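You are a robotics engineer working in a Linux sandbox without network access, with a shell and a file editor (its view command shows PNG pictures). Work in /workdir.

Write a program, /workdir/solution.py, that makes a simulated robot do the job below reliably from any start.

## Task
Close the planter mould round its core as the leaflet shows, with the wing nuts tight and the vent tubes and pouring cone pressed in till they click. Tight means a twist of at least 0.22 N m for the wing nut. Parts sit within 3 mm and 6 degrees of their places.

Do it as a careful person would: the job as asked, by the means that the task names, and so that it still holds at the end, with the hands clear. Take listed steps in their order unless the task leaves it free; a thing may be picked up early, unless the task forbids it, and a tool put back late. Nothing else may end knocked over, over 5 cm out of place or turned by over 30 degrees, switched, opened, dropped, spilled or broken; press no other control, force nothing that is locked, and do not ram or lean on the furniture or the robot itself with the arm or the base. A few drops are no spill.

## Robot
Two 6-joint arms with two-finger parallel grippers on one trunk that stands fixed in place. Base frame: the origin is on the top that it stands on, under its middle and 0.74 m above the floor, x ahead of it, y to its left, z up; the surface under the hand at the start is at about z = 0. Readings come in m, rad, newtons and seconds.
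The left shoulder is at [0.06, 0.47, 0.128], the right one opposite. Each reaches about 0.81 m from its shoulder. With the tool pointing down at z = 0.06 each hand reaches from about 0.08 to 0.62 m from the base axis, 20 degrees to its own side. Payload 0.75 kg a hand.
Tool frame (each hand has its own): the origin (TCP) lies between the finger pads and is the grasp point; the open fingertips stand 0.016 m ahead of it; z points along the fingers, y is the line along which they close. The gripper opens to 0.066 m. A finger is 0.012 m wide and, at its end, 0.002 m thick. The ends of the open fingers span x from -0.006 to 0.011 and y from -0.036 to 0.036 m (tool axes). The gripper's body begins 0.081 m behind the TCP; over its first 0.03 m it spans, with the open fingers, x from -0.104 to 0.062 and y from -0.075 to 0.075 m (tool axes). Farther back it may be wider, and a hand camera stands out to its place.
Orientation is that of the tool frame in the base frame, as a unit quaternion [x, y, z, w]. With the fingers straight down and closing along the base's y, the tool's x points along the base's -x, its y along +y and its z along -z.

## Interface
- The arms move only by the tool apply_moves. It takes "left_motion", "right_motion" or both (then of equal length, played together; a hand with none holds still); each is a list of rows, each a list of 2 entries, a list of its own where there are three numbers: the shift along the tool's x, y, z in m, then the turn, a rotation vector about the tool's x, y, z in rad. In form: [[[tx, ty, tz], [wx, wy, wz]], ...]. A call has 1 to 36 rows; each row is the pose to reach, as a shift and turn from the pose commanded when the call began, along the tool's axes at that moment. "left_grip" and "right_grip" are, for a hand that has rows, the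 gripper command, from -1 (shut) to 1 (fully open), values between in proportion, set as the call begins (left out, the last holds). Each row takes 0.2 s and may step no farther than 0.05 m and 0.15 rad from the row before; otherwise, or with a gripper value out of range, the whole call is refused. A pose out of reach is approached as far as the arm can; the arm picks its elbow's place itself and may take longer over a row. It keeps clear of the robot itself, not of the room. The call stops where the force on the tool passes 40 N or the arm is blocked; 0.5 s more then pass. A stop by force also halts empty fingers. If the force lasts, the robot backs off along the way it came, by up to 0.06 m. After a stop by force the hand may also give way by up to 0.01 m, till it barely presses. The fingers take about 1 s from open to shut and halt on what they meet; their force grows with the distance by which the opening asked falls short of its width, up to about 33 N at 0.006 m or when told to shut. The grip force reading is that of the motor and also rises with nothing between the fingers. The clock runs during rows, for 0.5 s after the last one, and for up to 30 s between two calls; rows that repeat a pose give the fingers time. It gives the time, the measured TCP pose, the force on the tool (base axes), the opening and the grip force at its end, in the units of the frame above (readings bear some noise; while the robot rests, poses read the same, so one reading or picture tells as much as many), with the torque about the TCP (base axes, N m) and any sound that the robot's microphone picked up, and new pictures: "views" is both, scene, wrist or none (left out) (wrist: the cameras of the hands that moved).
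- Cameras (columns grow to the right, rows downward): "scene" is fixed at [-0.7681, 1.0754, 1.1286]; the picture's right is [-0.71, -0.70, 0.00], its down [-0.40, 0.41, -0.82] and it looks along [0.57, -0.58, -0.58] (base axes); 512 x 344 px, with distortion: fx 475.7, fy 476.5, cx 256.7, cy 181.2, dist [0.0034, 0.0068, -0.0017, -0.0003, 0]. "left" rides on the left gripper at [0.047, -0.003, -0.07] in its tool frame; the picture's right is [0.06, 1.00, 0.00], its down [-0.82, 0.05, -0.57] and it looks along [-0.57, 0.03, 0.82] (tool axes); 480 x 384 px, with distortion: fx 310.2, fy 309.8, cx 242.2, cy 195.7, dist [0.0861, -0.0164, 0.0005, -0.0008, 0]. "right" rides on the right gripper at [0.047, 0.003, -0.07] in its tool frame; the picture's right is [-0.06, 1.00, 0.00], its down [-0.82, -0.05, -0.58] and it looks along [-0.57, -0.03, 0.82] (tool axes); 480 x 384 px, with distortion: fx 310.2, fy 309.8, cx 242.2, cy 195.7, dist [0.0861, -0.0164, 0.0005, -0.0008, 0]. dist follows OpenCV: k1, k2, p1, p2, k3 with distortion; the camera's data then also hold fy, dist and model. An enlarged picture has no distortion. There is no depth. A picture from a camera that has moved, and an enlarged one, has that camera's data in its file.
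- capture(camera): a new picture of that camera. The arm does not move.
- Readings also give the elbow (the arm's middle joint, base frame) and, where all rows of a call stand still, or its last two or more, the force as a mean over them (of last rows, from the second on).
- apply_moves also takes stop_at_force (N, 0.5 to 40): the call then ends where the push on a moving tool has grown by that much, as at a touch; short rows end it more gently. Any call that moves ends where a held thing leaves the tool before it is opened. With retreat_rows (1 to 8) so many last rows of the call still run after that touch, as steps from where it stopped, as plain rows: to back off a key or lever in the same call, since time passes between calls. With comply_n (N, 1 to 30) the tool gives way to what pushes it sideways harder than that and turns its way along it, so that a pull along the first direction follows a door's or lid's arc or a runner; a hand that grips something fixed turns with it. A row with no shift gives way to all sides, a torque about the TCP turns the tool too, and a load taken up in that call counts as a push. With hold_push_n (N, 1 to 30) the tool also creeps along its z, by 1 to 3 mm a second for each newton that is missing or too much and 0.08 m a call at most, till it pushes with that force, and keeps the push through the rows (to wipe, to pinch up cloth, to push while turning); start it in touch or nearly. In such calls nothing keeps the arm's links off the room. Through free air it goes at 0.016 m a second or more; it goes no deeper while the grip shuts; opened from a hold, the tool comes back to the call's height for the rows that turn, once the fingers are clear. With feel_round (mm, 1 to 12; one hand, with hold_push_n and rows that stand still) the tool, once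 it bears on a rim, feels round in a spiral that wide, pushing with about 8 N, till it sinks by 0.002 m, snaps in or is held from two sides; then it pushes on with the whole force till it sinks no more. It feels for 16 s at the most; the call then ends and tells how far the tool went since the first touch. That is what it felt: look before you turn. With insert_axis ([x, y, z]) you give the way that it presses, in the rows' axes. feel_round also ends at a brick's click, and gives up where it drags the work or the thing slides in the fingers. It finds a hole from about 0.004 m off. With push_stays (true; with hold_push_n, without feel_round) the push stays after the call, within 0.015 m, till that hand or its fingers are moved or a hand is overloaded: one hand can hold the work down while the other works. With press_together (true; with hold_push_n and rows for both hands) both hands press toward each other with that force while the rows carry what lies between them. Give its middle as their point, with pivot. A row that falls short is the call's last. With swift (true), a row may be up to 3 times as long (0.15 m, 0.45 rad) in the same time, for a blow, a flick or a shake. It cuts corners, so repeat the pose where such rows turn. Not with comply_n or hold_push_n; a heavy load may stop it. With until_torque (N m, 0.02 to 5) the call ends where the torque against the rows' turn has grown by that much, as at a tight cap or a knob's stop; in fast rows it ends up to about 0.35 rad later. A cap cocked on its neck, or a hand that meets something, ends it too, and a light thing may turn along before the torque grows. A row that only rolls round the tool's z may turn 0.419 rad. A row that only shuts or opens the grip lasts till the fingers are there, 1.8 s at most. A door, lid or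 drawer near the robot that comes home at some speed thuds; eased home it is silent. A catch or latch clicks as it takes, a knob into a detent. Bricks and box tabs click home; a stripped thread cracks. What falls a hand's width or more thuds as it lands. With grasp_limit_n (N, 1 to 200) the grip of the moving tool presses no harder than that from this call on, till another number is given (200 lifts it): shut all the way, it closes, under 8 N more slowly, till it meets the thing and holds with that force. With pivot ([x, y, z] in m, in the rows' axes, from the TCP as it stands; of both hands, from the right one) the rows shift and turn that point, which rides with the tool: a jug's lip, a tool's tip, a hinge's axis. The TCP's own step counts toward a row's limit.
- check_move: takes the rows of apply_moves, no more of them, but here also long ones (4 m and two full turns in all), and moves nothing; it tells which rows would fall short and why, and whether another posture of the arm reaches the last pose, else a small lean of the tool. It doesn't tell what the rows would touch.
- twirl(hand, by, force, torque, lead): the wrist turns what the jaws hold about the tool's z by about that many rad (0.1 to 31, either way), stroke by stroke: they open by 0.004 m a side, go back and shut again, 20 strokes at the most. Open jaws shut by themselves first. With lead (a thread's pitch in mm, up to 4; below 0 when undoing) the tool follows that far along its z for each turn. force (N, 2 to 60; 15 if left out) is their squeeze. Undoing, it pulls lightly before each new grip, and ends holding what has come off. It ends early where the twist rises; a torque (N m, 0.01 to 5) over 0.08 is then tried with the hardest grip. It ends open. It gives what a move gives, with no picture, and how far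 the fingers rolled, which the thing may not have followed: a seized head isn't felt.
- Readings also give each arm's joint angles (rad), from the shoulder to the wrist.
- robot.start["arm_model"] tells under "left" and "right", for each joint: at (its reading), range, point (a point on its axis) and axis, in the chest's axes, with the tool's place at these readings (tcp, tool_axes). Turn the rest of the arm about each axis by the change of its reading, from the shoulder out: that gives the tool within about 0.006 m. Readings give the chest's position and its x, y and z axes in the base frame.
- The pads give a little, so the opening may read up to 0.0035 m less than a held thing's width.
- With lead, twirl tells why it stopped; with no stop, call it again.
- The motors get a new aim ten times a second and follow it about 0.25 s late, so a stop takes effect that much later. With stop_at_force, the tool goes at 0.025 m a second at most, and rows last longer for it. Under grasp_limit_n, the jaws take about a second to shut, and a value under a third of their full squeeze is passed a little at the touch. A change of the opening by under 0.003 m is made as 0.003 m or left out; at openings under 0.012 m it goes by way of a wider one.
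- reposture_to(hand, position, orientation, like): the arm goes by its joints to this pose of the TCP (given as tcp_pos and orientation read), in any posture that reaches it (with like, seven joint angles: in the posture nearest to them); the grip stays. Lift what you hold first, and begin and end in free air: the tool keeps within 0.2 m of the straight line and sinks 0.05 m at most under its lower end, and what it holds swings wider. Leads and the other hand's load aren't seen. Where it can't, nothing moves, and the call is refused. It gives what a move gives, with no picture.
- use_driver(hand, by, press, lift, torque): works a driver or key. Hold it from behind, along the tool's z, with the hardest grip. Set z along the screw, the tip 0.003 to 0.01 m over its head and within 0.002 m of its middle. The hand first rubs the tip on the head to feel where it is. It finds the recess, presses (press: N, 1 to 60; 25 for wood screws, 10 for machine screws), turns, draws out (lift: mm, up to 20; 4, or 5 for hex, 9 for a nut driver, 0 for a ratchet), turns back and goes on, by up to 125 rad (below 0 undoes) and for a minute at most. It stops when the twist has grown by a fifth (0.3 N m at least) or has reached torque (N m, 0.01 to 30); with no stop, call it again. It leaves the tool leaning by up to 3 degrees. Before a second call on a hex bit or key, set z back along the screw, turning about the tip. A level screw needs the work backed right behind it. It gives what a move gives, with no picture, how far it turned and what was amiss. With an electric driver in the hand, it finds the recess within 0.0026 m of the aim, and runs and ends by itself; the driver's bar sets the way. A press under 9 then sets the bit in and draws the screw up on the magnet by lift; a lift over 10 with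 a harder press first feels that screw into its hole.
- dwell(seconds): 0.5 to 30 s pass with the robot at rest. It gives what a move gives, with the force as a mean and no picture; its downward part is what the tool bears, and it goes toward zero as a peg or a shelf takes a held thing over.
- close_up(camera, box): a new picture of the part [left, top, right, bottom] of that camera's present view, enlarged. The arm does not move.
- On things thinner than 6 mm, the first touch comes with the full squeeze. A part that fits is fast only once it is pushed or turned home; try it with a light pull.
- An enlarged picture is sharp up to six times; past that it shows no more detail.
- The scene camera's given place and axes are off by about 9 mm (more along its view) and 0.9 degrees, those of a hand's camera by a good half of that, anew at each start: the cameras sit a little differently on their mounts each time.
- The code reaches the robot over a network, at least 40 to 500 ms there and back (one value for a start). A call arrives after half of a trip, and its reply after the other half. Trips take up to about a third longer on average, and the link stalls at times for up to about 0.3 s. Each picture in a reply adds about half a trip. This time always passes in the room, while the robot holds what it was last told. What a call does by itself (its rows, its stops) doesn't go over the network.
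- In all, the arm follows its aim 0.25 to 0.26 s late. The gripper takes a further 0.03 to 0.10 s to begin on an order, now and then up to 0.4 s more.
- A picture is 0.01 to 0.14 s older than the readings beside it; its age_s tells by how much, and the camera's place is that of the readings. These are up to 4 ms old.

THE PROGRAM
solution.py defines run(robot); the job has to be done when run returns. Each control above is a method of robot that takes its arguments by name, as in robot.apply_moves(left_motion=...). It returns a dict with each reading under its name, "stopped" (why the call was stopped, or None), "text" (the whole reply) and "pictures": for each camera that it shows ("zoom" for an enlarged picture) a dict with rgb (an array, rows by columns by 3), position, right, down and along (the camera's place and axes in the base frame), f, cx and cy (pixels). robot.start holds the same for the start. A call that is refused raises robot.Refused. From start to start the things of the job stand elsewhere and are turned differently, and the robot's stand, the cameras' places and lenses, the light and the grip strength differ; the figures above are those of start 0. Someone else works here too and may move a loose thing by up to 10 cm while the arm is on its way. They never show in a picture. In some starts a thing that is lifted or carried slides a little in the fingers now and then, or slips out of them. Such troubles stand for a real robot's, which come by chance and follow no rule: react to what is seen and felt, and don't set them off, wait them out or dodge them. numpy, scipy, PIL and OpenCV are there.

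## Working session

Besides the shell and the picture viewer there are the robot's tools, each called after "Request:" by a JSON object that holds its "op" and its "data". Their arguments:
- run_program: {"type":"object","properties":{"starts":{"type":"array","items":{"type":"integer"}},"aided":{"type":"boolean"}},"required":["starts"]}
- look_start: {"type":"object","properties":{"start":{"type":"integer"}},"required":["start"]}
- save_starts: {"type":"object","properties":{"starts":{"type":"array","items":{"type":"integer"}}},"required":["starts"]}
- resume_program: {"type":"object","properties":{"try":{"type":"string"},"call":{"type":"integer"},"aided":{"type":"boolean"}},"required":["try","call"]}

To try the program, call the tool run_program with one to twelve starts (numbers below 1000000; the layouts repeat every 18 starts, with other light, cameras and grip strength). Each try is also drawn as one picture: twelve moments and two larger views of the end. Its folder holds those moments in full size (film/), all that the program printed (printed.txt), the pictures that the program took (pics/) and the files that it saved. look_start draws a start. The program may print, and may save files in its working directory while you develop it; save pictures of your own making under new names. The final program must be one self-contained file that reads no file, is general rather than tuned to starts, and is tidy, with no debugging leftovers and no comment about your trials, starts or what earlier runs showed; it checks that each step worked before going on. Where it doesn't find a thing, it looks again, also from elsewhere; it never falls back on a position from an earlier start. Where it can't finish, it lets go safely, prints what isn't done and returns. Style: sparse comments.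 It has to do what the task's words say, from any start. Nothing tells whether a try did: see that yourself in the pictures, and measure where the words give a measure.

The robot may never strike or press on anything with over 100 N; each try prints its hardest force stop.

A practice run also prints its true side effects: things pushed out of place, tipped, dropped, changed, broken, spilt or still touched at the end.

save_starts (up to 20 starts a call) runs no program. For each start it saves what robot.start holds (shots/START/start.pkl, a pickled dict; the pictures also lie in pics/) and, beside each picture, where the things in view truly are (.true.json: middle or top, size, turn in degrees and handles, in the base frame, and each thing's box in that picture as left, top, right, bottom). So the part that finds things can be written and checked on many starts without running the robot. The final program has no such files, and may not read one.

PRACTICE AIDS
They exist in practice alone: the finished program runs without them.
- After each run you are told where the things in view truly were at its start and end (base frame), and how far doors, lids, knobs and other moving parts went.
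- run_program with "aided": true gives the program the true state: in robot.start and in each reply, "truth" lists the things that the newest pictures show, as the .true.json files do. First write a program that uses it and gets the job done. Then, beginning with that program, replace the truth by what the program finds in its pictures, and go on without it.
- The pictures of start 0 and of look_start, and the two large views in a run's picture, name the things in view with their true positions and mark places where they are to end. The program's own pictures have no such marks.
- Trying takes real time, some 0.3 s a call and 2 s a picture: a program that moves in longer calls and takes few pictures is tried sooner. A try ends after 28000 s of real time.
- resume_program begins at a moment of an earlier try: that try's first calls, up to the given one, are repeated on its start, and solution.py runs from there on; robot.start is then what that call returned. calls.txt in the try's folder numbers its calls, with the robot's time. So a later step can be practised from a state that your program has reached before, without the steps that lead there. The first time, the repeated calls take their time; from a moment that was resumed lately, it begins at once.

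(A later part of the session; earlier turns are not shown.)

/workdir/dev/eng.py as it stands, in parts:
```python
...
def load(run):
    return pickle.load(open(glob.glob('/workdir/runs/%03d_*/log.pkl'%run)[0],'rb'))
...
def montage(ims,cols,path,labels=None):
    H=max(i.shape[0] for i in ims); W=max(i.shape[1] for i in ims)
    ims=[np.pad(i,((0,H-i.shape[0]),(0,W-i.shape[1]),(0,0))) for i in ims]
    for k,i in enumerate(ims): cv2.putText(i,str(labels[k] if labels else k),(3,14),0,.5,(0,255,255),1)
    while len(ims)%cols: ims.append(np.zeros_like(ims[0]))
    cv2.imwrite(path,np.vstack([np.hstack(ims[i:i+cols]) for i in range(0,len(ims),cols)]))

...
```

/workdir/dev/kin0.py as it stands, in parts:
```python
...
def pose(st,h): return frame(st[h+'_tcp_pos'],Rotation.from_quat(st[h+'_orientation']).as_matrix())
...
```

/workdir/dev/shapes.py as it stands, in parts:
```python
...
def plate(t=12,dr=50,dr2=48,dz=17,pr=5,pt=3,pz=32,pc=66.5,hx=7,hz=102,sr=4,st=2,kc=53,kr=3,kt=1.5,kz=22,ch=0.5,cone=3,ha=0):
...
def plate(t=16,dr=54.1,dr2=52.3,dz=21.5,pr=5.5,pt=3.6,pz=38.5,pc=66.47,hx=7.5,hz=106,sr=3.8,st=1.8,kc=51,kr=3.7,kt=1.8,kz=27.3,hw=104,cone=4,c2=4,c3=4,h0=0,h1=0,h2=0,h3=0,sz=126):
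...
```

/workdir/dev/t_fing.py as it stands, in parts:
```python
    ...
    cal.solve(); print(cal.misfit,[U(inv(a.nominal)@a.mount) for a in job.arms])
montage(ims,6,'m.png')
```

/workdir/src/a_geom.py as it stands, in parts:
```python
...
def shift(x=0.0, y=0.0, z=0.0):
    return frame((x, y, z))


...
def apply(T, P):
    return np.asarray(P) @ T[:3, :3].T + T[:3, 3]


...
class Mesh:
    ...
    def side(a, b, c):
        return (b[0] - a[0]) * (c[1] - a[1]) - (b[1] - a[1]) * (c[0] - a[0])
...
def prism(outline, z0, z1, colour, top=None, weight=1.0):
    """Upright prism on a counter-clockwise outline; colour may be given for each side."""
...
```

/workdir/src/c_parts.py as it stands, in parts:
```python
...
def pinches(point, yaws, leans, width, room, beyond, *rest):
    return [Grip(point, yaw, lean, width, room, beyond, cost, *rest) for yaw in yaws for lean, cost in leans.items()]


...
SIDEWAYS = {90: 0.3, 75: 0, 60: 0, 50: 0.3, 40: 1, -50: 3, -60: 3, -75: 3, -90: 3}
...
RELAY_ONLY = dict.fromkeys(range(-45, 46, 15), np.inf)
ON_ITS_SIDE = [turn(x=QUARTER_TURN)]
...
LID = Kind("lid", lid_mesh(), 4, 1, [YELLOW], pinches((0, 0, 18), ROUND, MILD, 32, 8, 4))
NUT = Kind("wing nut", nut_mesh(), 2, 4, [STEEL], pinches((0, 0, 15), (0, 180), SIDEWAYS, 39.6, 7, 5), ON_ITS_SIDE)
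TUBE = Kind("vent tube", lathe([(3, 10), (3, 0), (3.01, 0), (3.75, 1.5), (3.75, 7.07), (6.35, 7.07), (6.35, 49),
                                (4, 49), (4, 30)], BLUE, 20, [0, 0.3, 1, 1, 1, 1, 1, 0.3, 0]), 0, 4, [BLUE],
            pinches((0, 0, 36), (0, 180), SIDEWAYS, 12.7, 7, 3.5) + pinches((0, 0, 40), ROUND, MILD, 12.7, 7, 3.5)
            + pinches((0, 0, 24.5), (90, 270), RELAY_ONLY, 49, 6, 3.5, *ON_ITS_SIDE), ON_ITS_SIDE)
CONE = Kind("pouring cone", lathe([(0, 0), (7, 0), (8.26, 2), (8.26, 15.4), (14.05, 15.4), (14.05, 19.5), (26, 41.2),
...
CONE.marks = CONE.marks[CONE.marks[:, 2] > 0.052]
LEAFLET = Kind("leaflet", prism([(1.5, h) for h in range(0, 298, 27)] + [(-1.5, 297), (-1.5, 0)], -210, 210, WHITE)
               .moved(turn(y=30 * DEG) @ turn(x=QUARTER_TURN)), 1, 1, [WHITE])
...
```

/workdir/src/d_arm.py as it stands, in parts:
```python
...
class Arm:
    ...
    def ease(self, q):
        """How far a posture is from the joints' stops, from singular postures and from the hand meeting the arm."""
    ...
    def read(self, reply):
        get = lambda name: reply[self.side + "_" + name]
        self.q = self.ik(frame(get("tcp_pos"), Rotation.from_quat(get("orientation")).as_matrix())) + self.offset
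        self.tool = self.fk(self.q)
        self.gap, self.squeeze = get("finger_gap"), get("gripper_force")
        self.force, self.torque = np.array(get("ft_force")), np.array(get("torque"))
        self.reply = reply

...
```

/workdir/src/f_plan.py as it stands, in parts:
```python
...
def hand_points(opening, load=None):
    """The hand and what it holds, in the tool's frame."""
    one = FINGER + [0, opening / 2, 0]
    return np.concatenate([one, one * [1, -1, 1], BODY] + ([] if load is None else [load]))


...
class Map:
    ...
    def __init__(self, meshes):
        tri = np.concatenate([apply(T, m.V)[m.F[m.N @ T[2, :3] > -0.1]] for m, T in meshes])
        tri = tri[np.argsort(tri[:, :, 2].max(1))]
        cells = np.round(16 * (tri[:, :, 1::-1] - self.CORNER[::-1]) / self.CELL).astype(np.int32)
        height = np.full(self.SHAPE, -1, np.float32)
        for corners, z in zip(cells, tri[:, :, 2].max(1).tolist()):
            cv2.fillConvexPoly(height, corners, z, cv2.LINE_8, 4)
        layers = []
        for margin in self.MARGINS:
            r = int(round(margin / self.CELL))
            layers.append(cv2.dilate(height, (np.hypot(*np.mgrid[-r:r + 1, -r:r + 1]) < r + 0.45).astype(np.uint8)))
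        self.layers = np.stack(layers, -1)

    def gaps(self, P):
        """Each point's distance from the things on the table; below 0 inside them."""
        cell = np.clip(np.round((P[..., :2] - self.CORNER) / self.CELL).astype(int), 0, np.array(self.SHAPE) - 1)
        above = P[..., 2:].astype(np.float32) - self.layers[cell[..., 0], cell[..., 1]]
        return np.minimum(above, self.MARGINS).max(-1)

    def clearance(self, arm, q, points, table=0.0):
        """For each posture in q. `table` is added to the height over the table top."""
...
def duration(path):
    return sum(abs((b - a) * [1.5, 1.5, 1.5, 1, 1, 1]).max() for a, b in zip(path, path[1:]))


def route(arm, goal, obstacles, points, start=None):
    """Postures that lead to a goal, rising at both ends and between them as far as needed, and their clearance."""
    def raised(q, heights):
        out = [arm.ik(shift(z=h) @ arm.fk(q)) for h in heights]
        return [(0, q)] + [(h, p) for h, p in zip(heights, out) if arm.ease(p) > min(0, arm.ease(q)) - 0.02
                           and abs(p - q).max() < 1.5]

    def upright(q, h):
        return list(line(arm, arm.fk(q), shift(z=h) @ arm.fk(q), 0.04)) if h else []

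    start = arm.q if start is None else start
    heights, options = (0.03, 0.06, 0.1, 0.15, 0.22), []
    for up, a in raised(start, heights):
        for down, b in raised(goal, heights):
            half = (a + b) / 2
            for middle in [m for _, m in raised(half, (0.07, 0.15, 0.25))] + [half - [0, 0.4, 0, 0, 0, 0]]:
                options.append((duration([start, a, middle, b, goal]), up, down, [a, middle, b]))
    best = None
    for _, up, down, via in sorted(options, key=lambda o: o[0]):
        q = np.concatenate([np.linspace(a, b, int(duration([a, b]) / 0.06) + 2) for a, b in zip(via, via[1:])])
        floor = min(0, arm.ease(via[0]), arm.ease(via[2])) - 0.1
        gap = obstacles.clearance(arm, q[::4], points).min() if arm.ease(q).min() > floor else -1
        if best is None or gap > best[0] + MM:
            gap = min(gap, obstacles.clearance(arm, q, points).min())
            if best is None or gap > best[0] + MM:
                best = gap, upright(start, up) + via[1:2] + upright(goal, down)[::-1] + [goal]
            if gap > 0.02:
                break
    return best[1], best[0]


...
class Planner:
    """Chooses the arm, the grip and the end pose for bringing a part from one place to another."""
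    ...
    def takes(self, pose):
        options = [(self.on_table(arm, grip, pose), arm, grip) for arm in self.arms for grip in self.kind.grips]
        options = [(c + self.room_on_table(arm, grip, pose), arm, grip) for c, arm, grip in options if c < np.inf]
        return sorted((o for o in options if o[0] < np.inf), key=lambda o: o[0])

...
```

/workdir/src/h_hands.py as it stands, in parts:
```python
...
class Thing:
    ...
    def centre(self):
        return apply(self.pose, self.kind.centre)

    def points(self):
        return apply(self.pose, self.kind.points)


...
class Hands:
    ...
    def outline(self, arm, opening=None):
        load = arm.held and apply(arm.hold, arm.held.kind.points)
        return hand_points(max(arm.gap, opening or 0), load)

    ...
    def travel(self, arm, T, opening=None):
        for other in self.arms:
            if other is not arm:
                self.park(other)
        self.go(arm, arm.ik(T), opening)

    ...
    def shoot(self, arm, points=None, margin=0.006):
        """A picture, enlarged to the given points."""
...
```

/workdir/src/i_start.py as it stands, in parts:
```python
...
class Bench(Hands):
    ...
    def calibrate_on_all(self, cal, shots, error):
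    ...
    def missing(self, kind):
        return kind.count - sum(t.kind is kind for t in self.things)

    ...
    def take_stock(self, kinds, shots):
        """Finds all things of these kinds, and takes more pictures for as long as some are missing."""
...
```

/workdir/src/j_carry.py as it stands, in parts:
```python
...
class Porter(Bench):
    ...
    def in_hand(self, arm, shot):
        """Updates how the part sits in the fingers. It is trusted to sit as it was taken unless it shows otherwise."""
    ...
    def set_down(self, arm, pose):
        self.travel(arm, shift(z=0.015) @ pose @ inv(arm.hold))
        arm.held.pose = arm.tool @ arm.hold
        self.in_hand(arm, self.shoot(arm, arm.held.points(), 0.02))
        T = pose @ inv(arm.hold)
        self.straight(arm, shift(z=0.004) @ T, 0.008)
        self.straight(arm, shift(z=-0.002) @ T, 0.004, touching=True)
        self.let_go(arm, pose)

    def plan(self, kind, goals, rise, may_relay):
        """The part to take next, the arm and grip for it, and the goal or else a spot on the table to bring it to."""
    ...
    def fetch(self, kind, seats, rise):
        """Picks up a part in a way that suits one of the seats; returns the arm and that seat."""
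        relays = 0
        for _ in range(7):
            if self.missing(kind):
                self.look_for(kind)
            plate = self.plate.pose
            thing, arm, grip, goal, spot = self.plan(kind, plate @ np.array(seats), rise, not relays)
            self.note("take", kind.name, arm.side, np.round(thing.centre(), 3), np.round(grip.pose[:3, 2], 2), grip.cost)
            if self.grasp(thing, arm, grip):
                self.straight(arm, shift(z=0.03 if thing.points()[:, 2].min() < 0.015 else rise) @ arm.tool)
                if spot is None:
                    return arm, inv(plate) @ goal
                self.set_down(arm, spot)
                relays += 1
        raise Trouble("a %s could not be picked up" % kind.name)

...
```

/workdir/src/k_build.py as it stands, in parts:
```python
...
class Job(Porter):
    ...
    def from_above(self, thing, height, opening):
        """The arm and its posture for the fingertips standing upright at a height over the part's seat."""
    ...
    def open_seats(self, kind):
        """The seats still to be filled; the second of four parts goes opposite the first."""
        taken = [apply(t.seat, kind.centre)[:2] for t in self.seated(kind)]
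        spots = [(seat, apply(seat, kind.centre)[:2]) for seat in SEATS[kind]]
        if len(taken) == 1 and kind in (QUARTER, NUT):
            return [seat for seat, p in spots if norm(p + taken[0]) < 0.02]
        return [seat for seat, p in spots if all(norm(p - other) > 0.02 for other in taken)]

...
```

```bash
cd /workdir/dev; cat > t_plan.py <<'E'
from lab import *
import lab
os.chdir('/workdir/tmp'); lab.say=lambda *a:None
def mock(job,log):
    def go(arm,q,opening=None):
        path,gap=route(arm,q,job.map(),job.outline(arm,opening))
        if gap<.004: log.append('GAP%.0f'%(gap*1e3))
        arm.q=q; arm.tool=arm.fk(q); arm.gap=opening or arm.gap
    job.go=go
def jump(arm,T): arm.q=arm.ik(T); arm.tool=arm.fk(arm.q)
for d in sys.argv[1:]:
    f='/workdir/tmp/stock_%s.pkl'%d
    if not os.path.exists(f):
        old,(shots,close,cal,leaf),tr=pickle.load(open('/workdir/runs/%s/data.pkl'%d,'rb'))
        job=Job.__new__(Job); job.__dict__.update(old.__dict__); job.last_seen={}; job.plate.done=False
        job.leaflet=[(LEAFLET.mesh,shift(x,y)@leaf) for x in (-0.012,0) for y in (-0.02,0.02)]
        Job.survey=lambda *a:[]
        job.take_stock([LID,QUARTER,CORE],shots)
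        for e in (8*MM,4*MM): job.calibrate_on_all(cal,shots+close,e)
        job.take_stock([VENT_BLOCK,CLIP_BLOCK,CLIP,TUBE,CONE,NUT],shots); job.fixtures=job.leaflet
        pickle.dump(job,open(f,'wb'))
    job=pickle.load(open(f,'rb')); log=[]; mock(job,log); t0=time.time()
    for kind,rise,top in ((CORE,.04,.032),(QUARTER,.12,.105),(CLIP,.09,.103),(LID,.04,.032),(NUT,.03,.024),(TUBE,.03,.02),(CONE,.05,.03)):
        log.append('|'+kind.name[:4]+('(-%d)'%job.missing(kind) if job.missing(kind) else ''))
        for _ in range(kind.count-job.missing(kind)):
            lift=shift(z=.025 if kind is CLIP else 0); costs=[]
            Job.note=lambda self,w,*a: costs.append(a[0][0]) if w=='plans' else None
            try:
              for k in range(3):
                thing,arm,grip,goal,spot=job.plan(kind,job.plate.pose@np.array([s@lift for s in job.open_seats(kind)]),rise,not k)
                job.travel(arm,thing.pose@grip.pose@BACK,grip.opening); jump(arm,shift(z=.03)@thing.pose@grip.pose); arm.held=thing; arm.hold=inv(grip.pose); arm.gap=grip.width
                if spot is None: break
                job.travel(arm,shift(z=.015)@spot@grip.pose); thing.pose=spot; arm.held=None; jump(arm,spot@grip.pose@BACK); log.append('relay'+arm.side[0])
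              thing.seat=inv(job.plate.pose)@goal@inv(lift); job.travel(arm,job.plate.pose@thing.seat@shift(z=top)@grip.pose)
            except Trouble as t: log.append('TROUBLE %s'%t); break
            arm.held=None; thing.pose=job.plate.pose@thing.seat; thing.done=True; jump(arm,goal@grip.pose@BACK); log.append('%s%.1f'%(arm.side[0],costs[-1]))
            if kind in (NUT,TUBE):
                arm,q=job.from_above(thing,*((.011,.05) if kind is NUT else (.0365,.027))); job.travel(arm,arm.fk(q)@BACK)
                e=min(arm.ease(np.r_[q[:5],r]) for r in ((-1.85,0,2.4) if kind is NUT else q[5:]))
                if e<.05: log.append('EASE%.2f'%e)
    print(d,' '.join(log),'%.0fs'%(time.time()-t0),flush=True)
E
(timeout 570 python3 t_plan.py 039_start4 039_start9 039_start13 039_start2 039_start5 039_start6 > /workdir/tmp/f1.txt 2>&1 &) ; timeout 570 python3 t_plan.py 039_start1 039_start8 039_start10 039_start15 039_start16 039_start17 038_start12 > /workdir/tmp/f2.txt 2>&1; sleep 1; cat /workdir/tmp/f1.txt /workdir/tmp/f2.txt | cut -c1-400
```

```text
039_start4 |core l0.1 |quar l0.4 GAP-495 l1.6 GAP2 l0.7 relayl l1.8 |clip l0.2 l0.2 l0.4 l2.6 |lid r0.1 |wing GAP-28 r0.3 r2.2 r1.4 relayr r0.7 |vent r4.3 relayr l0.4 TROUBLE no way was found to take a vent tube |pour(-1) 12s
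039_start9 |core r0.3 |quar l0.4 l0.5 l1.3 l2.2 |clip l0.2 l0.2 l0.3 l0.4 |lid GAP2 l0.5 |wing r0.5 r3.4 GAP-477 r2.6 relayr l0.3 |vent r0.4 r1.5 r2.5 GAP-500 TROUBLE no way was found to take a vent tube |pour r1.2 11s
039_start13 |core GAP-85 l0.3 |quar l0.7 relayl r1.3 l3.5 l3.6 |clip l0.2 l0.3 l1.5 l1.7 |lid r1.0 |wing r0.3 GAP-28 r2.8 EASE-0.20 r1.1 r2.9 EASE-0.20 |vent r0.6 relayr l0.4 relayr l0.4 TROUBLE no way was found to take a vent tube |pour r1.3 12s
039_start2 |core r0.3 |quar l0.5 l2.2 l1.5 GAP-117 relayl r0.9 |clip l0.3 l0.4 l1.0 l1.2 |lid r0.1 |wing r0.4 r2.3 r3.7 relayr r0.3 |vent r1.6 r3.8 GAP-576 TROUBLE no way was found to take a vent tube |pour r0.4 10s
039_start5 |core l1.3 |quar l0.4 l0.5 l0.7 l3.7 |clip l0.2 l0.2 l0.3 l1.0 |lid GAP-424 l0.4 |wing r0.9 GAP-84 relayr l0.5 TROUBLE no way was found to take a wing nut |vent r1.6 GAP-541 relayr GAP-536 l0.4 relayr l0.5 TROUBLE no way was found to take a vent tube |pour r1.2 12s
039_start6 |core l0.3 |quar l0.4 l0.7 l0.7 l1.4 |clip l0.3 l0.3 l0.4 l1.0 |lid r0.4 |wing GAP-30 GAP-0 r0.7 r1.0 r3.8 TROUBLE no way was found to take a wing nut |vent r0.6 r2.7 relayr l0.4 TROUBLE no way was found to take a vent tube |pour r0.6 9s
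039_start1 |core l0.0 |quar l0.4 l0.6 l0.6 l0.8 |clip l0.2 l0.3 l0.5 l3.4 |lid GAP2 r0.4 |wing r0.5 relayr l0.5 TROUBLE no way was found to take a wing nut |vent r0.5 r1.9 GAP-539 r2.0 TROUBLE no way was found to take a vent tube |pour r0.5 10s
039_start8 |core r2.6 |quar l0.4 l3.3 l0.6 relayl r1.9 |clip l0.2 l0.3 l1.0 l1.1 |lid r0.4 |wing GAP-34 GAP0 r0.4 r3.8 r1.4 TROUBLE no way was found to take a wing nut |vent relayr l0.5 relayr l0.9 TROUBLE no way was found to take a vent tube |pour r0.5 13s
039_start10 |core l2.3 |quar l0.4 GAP-32 l0.4 l0.8 l3.5 |clip l0.2 l0.2 l0.3 l0.5 |lid l0.7 |wing r0.4 GAP-549 relayr l0.3 r2.1 TROUBLE no way was found to take a wing nut |vent r2.4 relayr GAP-471 l0.5 relayr l0.6 TROUBLE no way was found to take a vent tube |pour r1.3 12s
039_start15 |core l0.3 |quar l0.4 l2.0 l1.1 relayl r1.6 |clip l0.2 l0.3 l1.2 l1.2 |lid r0.1 |wing GAP-577 l0.6 GAP-504 r0.6 TROUBLE no way was found to take a wing nut |vent r2.1 relayr l0.4 TROUBLE no way was found to take a vent tube |pour r0.3 10s
039_start16 |core l0.3 |quar l0.4 l0.5 l1.8 l2.1 |clip l0.2 l0.2 l0.2 l0.2 |lid r0.5 |wing r1.5 relayr GAP-594 l0.5 GAP-504 TROUBLE no way was found to take a wing nut |vent r2.9 r2.8 GAP-539 relayr l0.4 r7.4 |pour r1.1 11s
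039_start17 |core r2.3 |quar l0.5 l0.7 l0.7 l1.4 |clip l0.2 l0.3 l0.4 l2.7 |lid r0.4 |wing r0.4 r2.9 GAP-490 r1.0 r3.8 |vent r2.3 r2.4 relayr l0.9 TROUBLE no way was found to take a vent tube |pour r1.2 11s
038_start12 |core l1.4 |quar l0.4 l0.5 l0.6 l0.9 |clip l0.2 l0.2 l0.4 l0.5 |lid r1.3 |wing GAP-551 r0.4 relayr l0.4 r2.8 TROUBLE no way was found to take a wing nut |vent r0.6 r3.5 relayr l0.9 relayr l0.9 |pour r1.9 12s
```

```bash
cd /workdir/dev; python3 - <<'E'
s=open('t_plan.py').read()
s=s.replace("except Trouble as t: log.append('TROUBLE %s'%t); break","""except Trouble as t:
                th=[x for x in job.things if x.kind is kind and x.seat is None]; pl=Planner(job.arms,kind,job.map(th[:1])); G=job.plate.pose@np.array(job.open_seats(kind))
                ends=[(pl.end(a,g,G,rise),a,g) for a in job.arms for g in kind.grips]; ends=[(a.side[0],round(e[0],1),round(g.pose[2,2],2)) for e,a,g in ends if e and g.pose[2,2]>-.8]
                log.append('TROUBLE takes %s at %s ends %s goal %s'%([len(pl.takes(x.pose)) for x in th],[np.round(x.centre(),2) for x in th],ends[:6],np.round(G[0,:2,3],2))); break""")
s=s.replace("if gap<.004: log.append('GAP%.0f'%(gap*1e3))","if gap<.004: log.append('GAP%.0f %s %s->%s'%(gap*1e3,arm.side[0],np.round(arm.q,1),np.round(q,1)))")
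open('t_plan.py','w').write(s)
E
timeout 570 python3 t_plan.py 039_start4 039_start5 039_start8 039_start15 039_start13 2>&1 | tr -s ' ' | tr '|' '\n' | grep -E "start|GAP|TROU" | cut -c1-420
```

```text
039_start4 
quar l0.4 GAP-495 l [-1.6 -0.2 2.2 0.2 1.3 0.7]->[-1.4 0.4 1.1 0.1 1.4 2.6] l1.6 GAP2 l [-1.4 0.4 1.3 0.2 1.2 2.5]->[-0.7 -0.1 1.9 0. 1.3 -0.5] l0.7 relayl l1.8 
wing GAP-28 r [ 1.3 0.5 1. -0. 1.7 2. ]->[ 0.3 0.9 0.7 -0.2 1.6 2. ] r0.3 r2.2 r1.4 relayr r0.7 
vent r4.3 relayr l0.4 TROUBLE takes [2, 0] at [array([0.47, 0.06, 0.01]), array([ 0.46, -0.22, 0.01])] ends [('l', np.float64(4.2), np.float64(-0.0)), ('l', np.float64(0.2), np.float64(-0.26)), ('l', np.float64(0.1), np.float64(-0.5)), ('l', np.float64(0.3), np.float64(-0.64)), ('l', np.float64(1.0), np.float64(-0.77)), ('l', np.float64(3.0), np.float64(-0.64))] goal [0.19 0.04] 
039_start5 
lid GAP-424 l [-1.5 0. 1.7 0.3 1.4 1.7]->[-1.4 0.7 0.9 -0.1 1.2 -2.6] l0.4 
wing r0.9 GAP-84 r [ 0.4 0.9 0.7 -0. 1.5 3. ]->[ 1.1 0.3 1.9 -0. 1. 1.7] relayr l0.5 TROUBLE takes [0, 0] at [array([ 0.19, -0.45, 0.01]), array([ 0.06, -0.34, 0.01])] ends [('l', np.float64(0.5), np.float64(-0.0)), ('l', np.float64(0.1), np.float64(-0.26)), ('l', np.float64(0.1), np.float64(-0.5)), ('l', np.float64(0.4), np.float64(-0.64)), ('l', np.float64(1.1), np.float64(-0.77)), ('l', np.float64(3.1), np.float64
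vent r1.6 GAP-541 r [ 1.5 0.7 0.9 -0.9 1.5 -1.7]->[-0.2 -0.5 1.9 0. 1.5 0. ] relayr GAP-536 l [-1.4 0.6 1.3 0.1 1. -0.4]->[-1.7 0.1 2.1 1.4 1.3 0.9] l0.4 relayr l0.5 TROUBLE takes [0] at [array([ 0.49, -0.02, 0.01])] ends [('l', np.float64(4.1), np.float64(-0.26)), ('l', np.float64(0.4), np.float64(-0.5)), ('l', np.float64(0.3), np.float64(-0.64)), ('l', np.float64(1.1), np.float64(-0.77)), ('l', np.float64(3.0), np.
039_start8 
wing GAP-34 r [ 1.1 0.4 1.1 -0.1 1.3 -2.7]->[ 0.3 0.9 0.7 -0.2 1.7 2.2] GAP0 r [ 0.3 0.8 0.9 -0.2 1.6 2.2]->[ 1.5 0.1 2.3 -1.9 0.9 -0.8] r0.4 r3.8 r1.4 TROUBLE takes [0] at [array([ 0.51, -0.29, 0.01])] ends [('l', np.float64(0.5), np.float64(-0.0)), ('l', np.float64(0.1), np.float64(-0.26)), ('l', np.float64(0.1), np.float64(-0.5)), ('l', np.float64(0.4), np.float64(-0.64)), ('l', np.float64(1.1), np.float64(-0.77))
vent relayr l0.5 relayr l0.9 TROUBLE takes [2, 0] at [array([ 0.36, -0.12, 0.01]), array([ 0.16, -0. , 0.01])] ends [('l', np.float64(0.1), np.float64(-0.5)), ('l', np.float64(0.3), np.float64(-0.64)), ('l', np.float64(1.1), np.float64(-0.77)), ('l', np.float64(3.0), np.float64(-0.64)), ('l', np.float64(3.1), np.float64(-0.5)), ('l', np.float64(0.1), np.float64(-0.5))] goal [0.35 0.01] 
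039_start15 
wing GAP-577 l [-1.4 0.7 1.1 -0.4 0.9 0.9]->[-1.6 0.1 2. 1.2 1.1 1.1] l0.6 GAP-504 l [-1.8 0.1 2. 1.1 1.2 1.1]->[-1.2 0.2 1.4 0. 1.5 -0.1] r0.6 TROUBLE takes [0, 0] at [array([ 0.19, -0.43, 0.01]), array([ 0.05, -0.32, 0.01])] ends [('l', np.float64(0.5), np.float64(-0.0)), ('l', np.float64(0.1), np.float64(-0.26)), ('l', np.float64(0.1), np.float64(-0.5)), ('l', np.float64(0.4), np.float64(-0.64)), ('l', np.float64(
vent r2.1 relayr l0.4 TROUBLE takes [0, 0] at [array([ 0.49, -0.02, 0.01]), array([ 0.5 , -0.08, 0.01])] ends [('l', np.float64(0.1), np.float64(-0.26)), ('l', np.float64(0.0), np.float64(-0.5)), ('l', np.float64(0.3), np.float64(-0.64)), ('l', np.float64(1.0), np.float64(-0.77)), ('l', np.float64(3.0), np.float64(-0.64)), ('l', np.float64(3.0), np.float64(-0.5))] goal [0.32 0. ] 
039_start13 
core GAP-85 l [-0.3 0.7 1. -0.3 1.4 -1.7]->[-0.8 0.7 0.9 -0.3 1.5 -1.7] l0.3 
wing r0.3 GAP-28 r [-0.4 0.2 2.2 0.8 1.3 -2.5]->[ 1.1 0.8 0.6 -0.5 1.1 -2.4] r2.8 EASE-0.20 r1.1 r2.9 EASE-0.20 
vent r0.6 relayr l0.4 relayr l0.4 TROUBLE takes [0] at [array([ 0.47, -0.26, 0.01])] ends [('l', np.float64(2.9), np.float64(-0.64)), ('l', np.float64(2.0), np.float64(-0.77)), ('l', np.float64(4.1), np.float64(-0.64)), ('l', np.float64(2.9), np.float64(-0.64)), ('l', np.float64(2.0), np.float64(-0.77)), ('l', np.float64(4.1), np.float64(-0.64))] goal [0.42 0.01] 
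```

```bash
cd /workdir/dev; cat > t_take.py <<'E'
from lab import *
os.chdir('/workdir/tmp'); ims=[]
for f in sorted(glob.glob('stock_*.pkl')):
    job=pickle.load(open(f,'rb'))
    for t in job.things:
        if t.kind in (NUT,TUBE,CONE):
            pl=Planner(job.arms,t.kind,job.map([t]+[x for x in job.things if x.kind in (LID,CORE,QUARTER,CLIP)]))
            if pl.takes(t.pose): continue
            rows=[]
            for arm in job.arms:
                for g in t.kind.grips:
                    T=t.pose@g.pose
                    if T[2,2]<-.55 and abs(T[2,1])<.2:
                        q=arm.ik(np.array([T,T@BACK,shift(z=.06)@T])); e=arm.ease(q).min(); gap=pl.obstacles.clearance(arm,q[:2],hand_points(g.opening),.006).min()
                        rows.append((min(e*50,gap*1e3),arm.side[0],round(e,2),round(gap*1e3),round(T[2,2],2),g.width,np.round(q[0],1).tolist()))
            rows.sort(reverse=True); print(f[6:-4],t.kind.name,np.round(t.centre(),2),[tuple(map(lambda x:x.item() if hasattr(x,'item') else x,r[1:])) for r in rows[:2]])
E
timeout 300 python3 t_take.py | cut -c1-250
```

```text
038_start12 wing nut [ 0.46 -0.03  0.01] [('r', -0.2, 10, -1.0, 0.0396, [0.8, 1.2, 0.2, -0.0, 1.7, -2.8]), ('l', -0.2, 4, -1.0, 0.0396, [-0.9, 1.2, 0.2, -0.0, 1.7, 1.7])]
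039_start1 vent tube [ 0.5  -0.28  0.01] [('r', 0.16, 0, -0.64, 0.0127, [0.1, 0.9, 1.0, 0.7, 1.7, -2.3]), ('r', 0.26, 0, -0.97, 0.049, [0.4, 0.4, 1.8, 0.1, 0.7, 2.7])]
039_start1 wing nut [ 0.56 -0.31  0.01] [('r', -0.2, 8, -0.64, 0.0396, [0.1, 1.3, 0.2, 0.7, 2.1, -2.1]), ('r', -0.2, 8, -0.77, 0.0396, [0.1, 1.2, 0.4, 0.6, 2.0, -2.2])]
039_start1 wing nut [ 0.47 -0.09  0.01] [('l', -0.2, -2, -1.0, 0.0396, [-0.9, 1.2, 0.2, 0.0, 1.7, -1.3]), ('l', -0.2, -4, -0.97, 0.0396, [-0.9, 1.3, 0.2, -0.3, 1.8, 1.9])]
039_start10 vent tube [ 0.5  -0.01  0.01] [('r', -0.2, 5, -1.0, 0.0127, [0.8, 1.2, 0.2, -0.0, 1.7, -2.3]), ('r', -0.2, -2, -0.97, 0.049, [0.9, 1.3, 0.2, -0.2, 1.9, 2.4])]
039_start10 wing nut [ 0.61 -0.21  0.01] [('r', 0.02, 4, -0.77, 0.0396, [0.4, 0.6, 1.6, 0.4, 0.3, -0.6]), ('r', 0.0, 8, -0.77, 0.0396, [0.4, 0.6, 1.6, 0.5, 0.3, 2.5])]
039_start13 vent tube [ 0.47 -0.26  0.01] [('r', 0.01, -12, -0.87, 0.0127, [0.5, 0.3, 2.1, -0.5, 0.3, -2.5]), ('r', -0.11, -14, -0.77, 0.0127, [0.6, 0.3, 2.2, -1.6, 0.2, -1.3])]
039_start15 vent tube [ 0.49 -0.02  0.01] [('l', -0.2, 1, -1.0, 0.0127, [-0.9, 1.2, 0.2, 0.0, 1.7, 2.7]), ('l', -0.2, -2, -0.97, 0.049, [-0.9, 1.3, 0.2, 0.2, 1.8, 1.1])]
039_start15 vent tube [ 0.5  -0.08  0.01] [('l', -0.2, -4, -1.0, 0.049, [-0.9, 1.2, 0.2, 0.0, 1.7, -2.8]), ('l', -0.2, -5, -1.0, 0.049, [-0.9, 1.2, 0.2, 0.0, 1.7, 0.3])]
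039_start15 wing nut [ 0.19 -0.43  0.01] [('l', -0.2, 4, -0.64, 0.0396, [-1.5, 1.4, 0.2, 0.6, 0.9, -0.8]), ('l', -0.2, -1, -0.77, 0.0396, [-1.5, 1.3, 0.2, 0.4, 1.0, 2.5])]
039_start15 wing nut [ 0.05 -0.32  0.01] [('r', 0.07, 0, -0.64, 0.0396, [0.8, 0.1, 2.6, 0.6, 1.2, -2.8]), ('l', -0.2, -2, -0.77, 0.0396, [-1.4, 1.3, 0.2, -0.7, 1.7, -1.5])]
039_start16 wing nut [ 0.23 -0.47  0.01] [('r', 0.02, 10, -1.0, 0.0396, [0.0, -0.3, 2.7, 0.0, 0.8, -0.2]), ('r', -0.15, -9, -0.97, 0.0396, [-0.1, -0.5, 2.8, 0.1, 0.6, -0.4])]
039_start16 wing nut [ 0.44 -0.37  0.01] [('r', 0.37, -5, -0.87, 0.0396, [0.0, 0.2, 2.2, 0.8, 0.7, -1.7]), ('r', 0.45, -5, -0.97, 0.0396, [0.1, 0.2, 2.0, 0.3, 0.7, -1.2])]
039_start17 vent tube [0.47 0.06 0.01] [('r', -0.2, -21, -0.71, 0.049, [1.1, 1.2, 0.5, -0.8, 1.2, -1.8]), ('l', 0.41, -21, -0.71, 0.049, [-1.0, 0.7, 1.5, 1.0, 0.7, 1.5])]
039_start2 vent tube [0.5  0.03 0.01] [('r', -0.2, -1, -1.0, 0.0127, [0.8, 1.2, 0.2, -0.0, 1.7, -2.3]), ('r', -0.2, -5, -0.97, 0.0127, [0.8, 1.3, 0.2, 0.2, 1.9, -2.4])]
039_start4 vent tube [ 0.46 -0.22  0.01] [('l', -0.2, -2, -0.87, 0.0127, [-1.0, 1.3, 0.2, -0.3, 1.3, 0.7]), ('l', -0.2, -3, -0.87, 0.0127, [-0.9, 1.3, 0.2, -0.3, 1.3, -2.4])]
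039_start5 vent tube [ 0.49 -0.02  0.01] [('l', -0.2, -7, -0.87, 0.049, [-1.0, 1.3, 0.2, 0.5, 1.9, -1.9]), ('l', -0.2, -19, -0.71, 0.049, [-1.1, 1.3, 0.2, 0.7, 2.0, 1.2])]
039_start5 wing nut [ 0.19 -0.45  0.01] [('l', -0.2, -8, -0.77, 0.0396, [-1.5, 1.3, 0.2, 0.6, 2.1, 1.0]), ('l', -0.2, -10, -0.77, 0.0396, [-1.5, 1.3, 0.2, 0.6, 2.1, -2.2])]
039_start5 wing nut [ 0.06 -0.34  0.01] [('l', -0.2, 3, -0.64, 0.0396, [-1.4, 1.4, 0.2, -0.8, 1.9, 1.8]), ('l', -0.2, -4, -0.77, 0.0396, [-1.4, 1.3, 0.2, -0.7, 1.8, 1.8])]
039_start6 vent tube [ 0.53 -0.06  0.01] [('r', -0.2, -2, -0.87, 0.049, [0.8, 1.3, 0.2, -0.4, 2.0, 2.3]), ('r', -0.2, -2, -0.87, 0.049, [0.8, 1.3, 0.2, -0.4, 2.0, -0.8])]
039_start6 wing nut [ 0.13 -0.34  0.01] [('r', 0.18, 0, -0.64, 0.0396, [1.8, 0.2, 2.5, -0.5, 1.3, 2.9]), ('r', 0.13, 0, -0.77, 0.0396, [1.8, 0.0, 2.6, -0.5, 1.2, -0.4])]
039_start8 wing nut [ 0.51 -0.29  0.01] [('l', -0.2, -41, -0.87, 0.0396, [-0.9, 1.3, 0.2, -0.5, 1.7, -1.5]), ('l', -0.2, -45, -0.64, 0.0396, [-0.9, 1.4, 0.2, -0.9, 1.7, 1.7])]
```

```bash
cd /workdir/dev; python3 - <<'E'
s=open('t_take.py').read()
s=s.replace("rows.append(","e>-.19 and rows.append(").replace("rows[:2]])","""rows[:1]])
            im=cv2.imread('top_%s.png'%f[6:-4]); G=np.mgrid[.72:-.08:-.001,.66:-.66:-.001].transpose(1,2,0)
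            for z,c in ((0,(0,0,255)),(.1,(255,0,255))):
                m=(pl.obstacles.gaps(np.dstack([G,np.full(G.shape[:2],z)]))<=0).astype(np.uint8); im[m>cv2.erode(m,np.ones((3,3)))]=c
            u,v=int((.66-t.centre()[1])*1e3),int((.72-t.centre()[0])*1e3); im=np.pad(im,((120,120),(120,120),(0,0))); ims.append(im[v:v+240,u:u+240].copy())""").replace("print(f[6:-4]","print(len(ims),f[10:-4]")
s+="montage(ims,6,'m.png')\n"
open('t_take.py','w').write(s)
E
timeout 300 python3 t_take.py | cut -c1-250
```

```text
0 start12 wing nut [ 0.46 -0.03  0.01] []
1 start1 vent tube [ 0.5  -0.28  0.01] [('r', 0.16, 0, -0.64, 0.0127, [0.1, 0.9, 1.0, 0.7, 1.7, -2.3])]
2 start1 wing nut [ 0.56 -0.31  0.01] [('r', 0.34, -159, -0.97, 0.0396, [0.2, 0.8, 1.0, 0.2, 1.5, 0.9])]
3 start1 wing nut [ 0.47 -0.09  0.01] [('r', 0.28, -161, -1.0, 0.0396, [0.7, 0.9, 0.8, -0.0, 1.4, 0.4])]
4 start10 vent tube [ 0.5  -0.01  0.01] [('r', 0.26, -17, -0.87, 0.0127, [1.0, 0.9, 0.9, -0.5, 1.1, 1.2])]
5 start10 wing nut [ 0.61 -0.21  0.01] [('r', 0.02, 4, -0.77, 0.0396, [0.4, 0.6, 1.6, 0.4, 0.3, -0.6])]
6 start13 vent tube [ 0.47 -0.26  0.01] [('r', 0.01, -12, -0.87, 0.0127, [0.5, 0.3, 2.1, -0.5, 0.3, -2.5])]
7 start15 vent tube [ 0.49 -0.02  0.01] [('r', 0.11, -182, -0.71, 0.049, [0.7, 0.7, 1.5, 0.9, 0.4, -1.2])]
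8 start15 vent tube [ 0.5  -0.08  0.01] [('r', 0.21, -257, -0.97, 0.049, [0.6, 0.9, 0.8, 0.3, 1.4, 1.8])]
9 start15 wing nut [ 0.19 -0.43  0.01] [('r', -0.1, -60, -1.0, 0.0396, [0.3, -0.5, 2.8, 0.0, 0.8, 1.2])]
10 start15 wing nut [ 0.05 -0.32  0.01] [('r', 0.07, 0, -0.64, 0.0396, [0.8, 0.1, 2.6, 0.6, 1.2, -2.8])]
11 start16 wing nut [ 0.23 -0.47  0.01] [('r', 0.02, 10, -1.0, 0.0396, [0.0, -0.3, 2.7, 0.0, 0.8, -0.2])]
12 start16 wing nut [ 0.44 -0.37  0.01] [('r', 0.37, -5, -0.87, 0.0396, [0.0, 0.2, 2.2, 0.8, 0.7, -1.7])]
13 start17 vent tube [0.47 0.06 0.01] [('l', 0.41, -21, -0.71, 0.049, [-1.0, 0.7, 1.5, 1.0, 0.7, 1.5])]
14 start2 vent tube [0.5  0.03 0.01] [('l', 0.14, -257, -0.97, 0.049, [-0.7, 1.0, 0.7, -0.2, 1.3, -2.3])]
15 start4 vent tube [ 0.46 -0.22  0.01] [('r', 0.46, -12, -1.0, 0.049, [0.6, 0.5, 1.5, -0.0, 1.1, -2.5])]
16 start5 vent tube [ 0.49 -0.02  0.01] [('r', -0.03, -252, -0.71, 0.049, [0.8, 0.7, 1.5, 0.8, 0.3, -0.9])]
17 start5 wing nut [ 0.19 -0.45  0.01] [('r', -0.1, -43, -1.0, 0.0396, [0.2, -0.5, 2.8, 0.0, 0.8, -0.6])]
18 start5 wing nut [ 0.06 -0.34  0.01] [('r', -0.1, -49, -0.97, 0.0396, [1.1, -0.4, 2.8, 0.3, 0.9, 1.0])]
19 start6 vent tube [ 0.53 -0.06  0.01] [('r', 0.09, -257, -0.97, 0.049, [0.6, 1.0, 0.7, 0.2, 1.3, 2.2])]
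20 start6 wing nut [ 0.13 -0.34  0.01] [('r', 0.18, 0, -0.64, 0.0396, [1.8, 0.2, 2.5, -0.5, 1.3, 2.9])]
21 start8 wing nut [ 0.51 -0.29  0.01] [('r', 0.59, -151, -1.0, 0.0396, [0.4, 0.6, 1.4, 0.0, 1.1, -0.2])]
```

View /workdir/tmp/m.png

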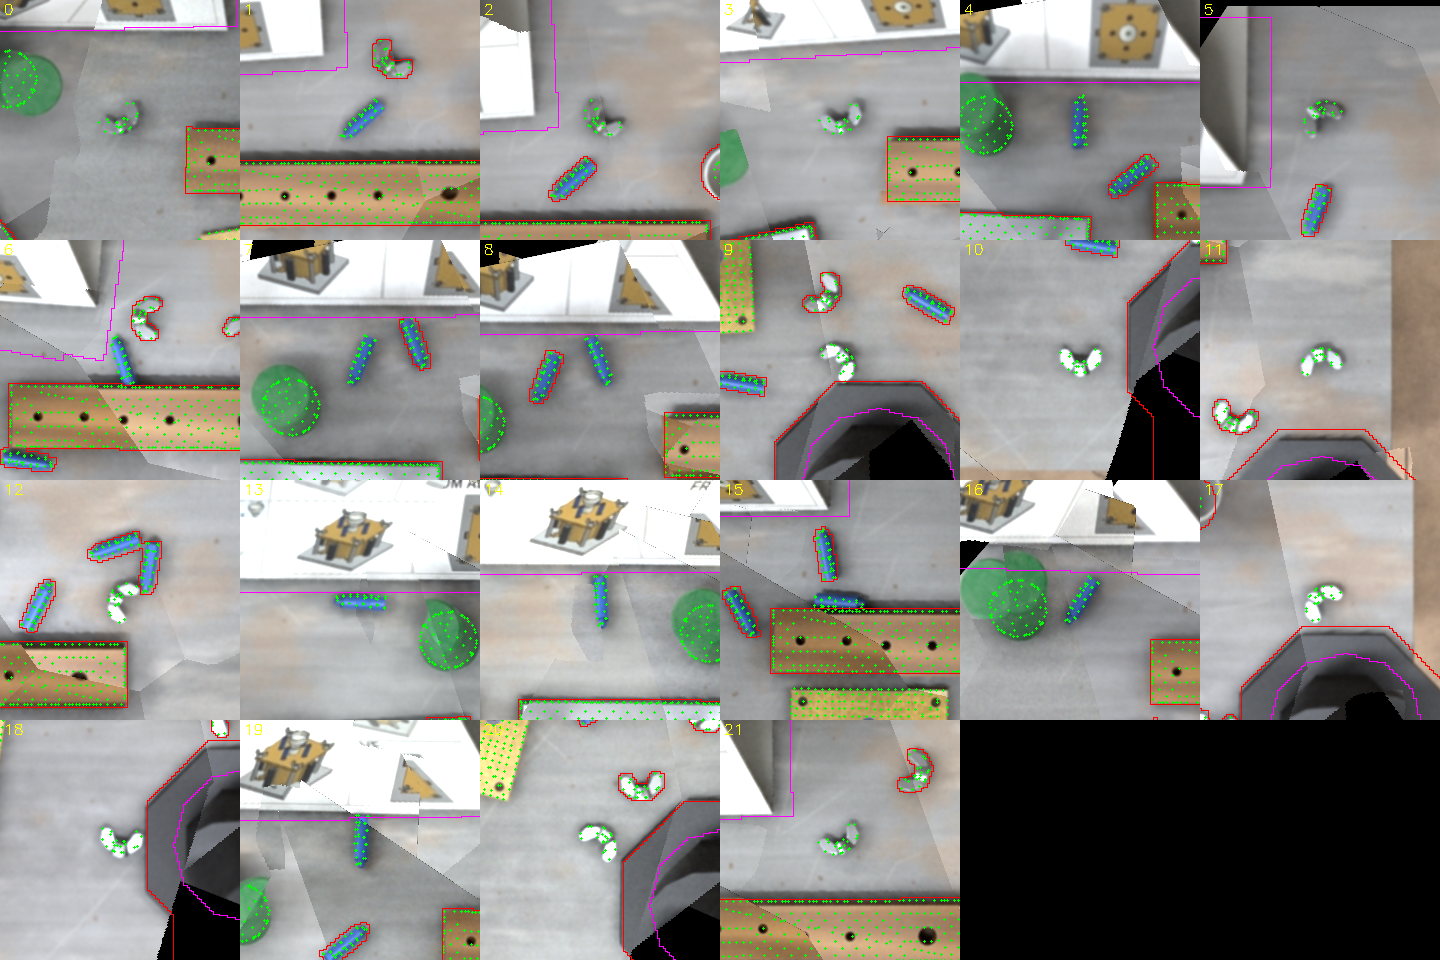

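```bash
cd /workdir; python3 - <<'E'
def sub(f,a,b,n=1):
    s=open(f).read(); assert a in s,(f,a); open(f,'w').write(s.replace(a,b,n))
f='src/c_parts.py'
sub(f,"prism([(1.5, h) for h in range(0, 298, 27)] + [(-1.5, 297), (-1.5, 0)], -210, 210, WHITE)","prism([(1.5, 0), (1.5, 297)] + [(-1.5, h) for h in range(297, -1, -11)], -210, 210, WHITE)")
sub(f,"""[STEEL], pinches((0, 0, 15), (0, 180), SIDEWAYS, 39.6, 7, 5), ON_ITS_SIDE)""","""[STEEL],
           pinches((0, 0, 15), (0, 180), SIDEWAYS, 39.6, 6, 5)
           + pinches((0, 0, 6), (70, 90, 110, 250, 270, 290), RELAY_ONLY, 12.5, 8, 3, *ON_ITS_SIDE), ON_ITS_SIDE)""")
sub(f,"""            + pinches((0, 0, 24.5), (90, 270), RELAY_ONLY, 49, 6, 3.5, *ON_ITS_SIDE), ON_ITS_SIDE)""","""            + pinches((0, 0, 28), (-30, 30, 150, 210), RELAY_ONLY, 12.7, 9, 3.5, *ON_ITS_SIDE)
            + sum((pinches((x, 0, 24.5), (90, 270), RELAY_ONLY, 49, 6, 2, *ON_ITS_SIDE) for x in (-4, 0, 4)), []),
            ON_ITS_SIDE)""")
f='src/f_plan.py'
sub(f,"m.N @ T[2, :3] > -0.1","m.N @ T[2, :3] > 0.02")
s=open(f).read(); a=s.index("    start = arm.q if start is None"); b=s.index("        q = np.concatenate([np.linspace")
s=s[:a]+'''    start, chance, options = arm.q, np.random.default_rng(0), []
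    ends = [raised(q, (0.03, 0.06, 0.1, 0.15, 0.22)) for q in (start, goal)]
    ample = min([0.02] + [obstacles.clearance(arm, np.array([q for _, q in end]), points).max() - MM for end in ends])
    for up, a in ends[0]:
        for down, b in ends[1]:
            half = (a + b) / 2
            detours = half - [0, 0.2, 0, 0, 0, 0] + chance.normal(size=(240 // len(ends[0]) // len(ends[1]), 6)) * 0.35
            for middle in [m for _, m in raised(half, (0.07, 0.15, 0.25))] + [half - [0, 0.4, 0, 0, 0, 0], *detours]:
                options.append((duration([start, a, middle, b, goal]), up, down, [a, middle, b]))
    best = None
    for _, up, down, via in sorted(options, key=lambda o: o[0]):
'''+s[b:]
s=s.replace("def route(arm, goal, obstacles, points, start=None)","def route(arm, goal, obstacles, points)").replace("            if gap > 0.02:\n","            if gap > ample:\n")
open(f,'w').write(s)
f='src/j_carry.py'
sub(f,'''        arm.held.pose = arm.tool @ arm.hold
        self.in_hand(arm, self.shoot(arm, arm.held.points(), 0.02))
''','''        if arm.grip.cost < np.inf:
            self.in_hand(arm, self.shoot(arm, apply(arm.tool @ arm.hold, arm.held.kind.points), 0.02))
''')
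sub(f,"rise, not relays)","rise, relays < 2)")
sub('dev/t_plan.py',"rise,not k)","rise,k<2)")
sub('dev/t_plan.py',"job=pickle.load(open(f,'rb')); log=[]","job=pickle.load(open(f,'rb')); job.fixtures=[(LEAFLET.mesh,T) for m,T in job.fixtures]; log=[]")
sub('dev/t_take.py',"    for t in job.things:","    job.fixtures=[(LEAFLET.mesh,T) for m,T in job.fixtures]\n    for t in job.things:")
E
cd dev; timeout 300 python3 t_take.py | cut -c1-250
```

```text
0 start13 vent tube [ 0.47 -0.26  0.01] [('r', 0.56, 0, -1.0, 0.0127, [0.5, 0.5, 1.6, 0.0, 1.1, -2.4])]
```

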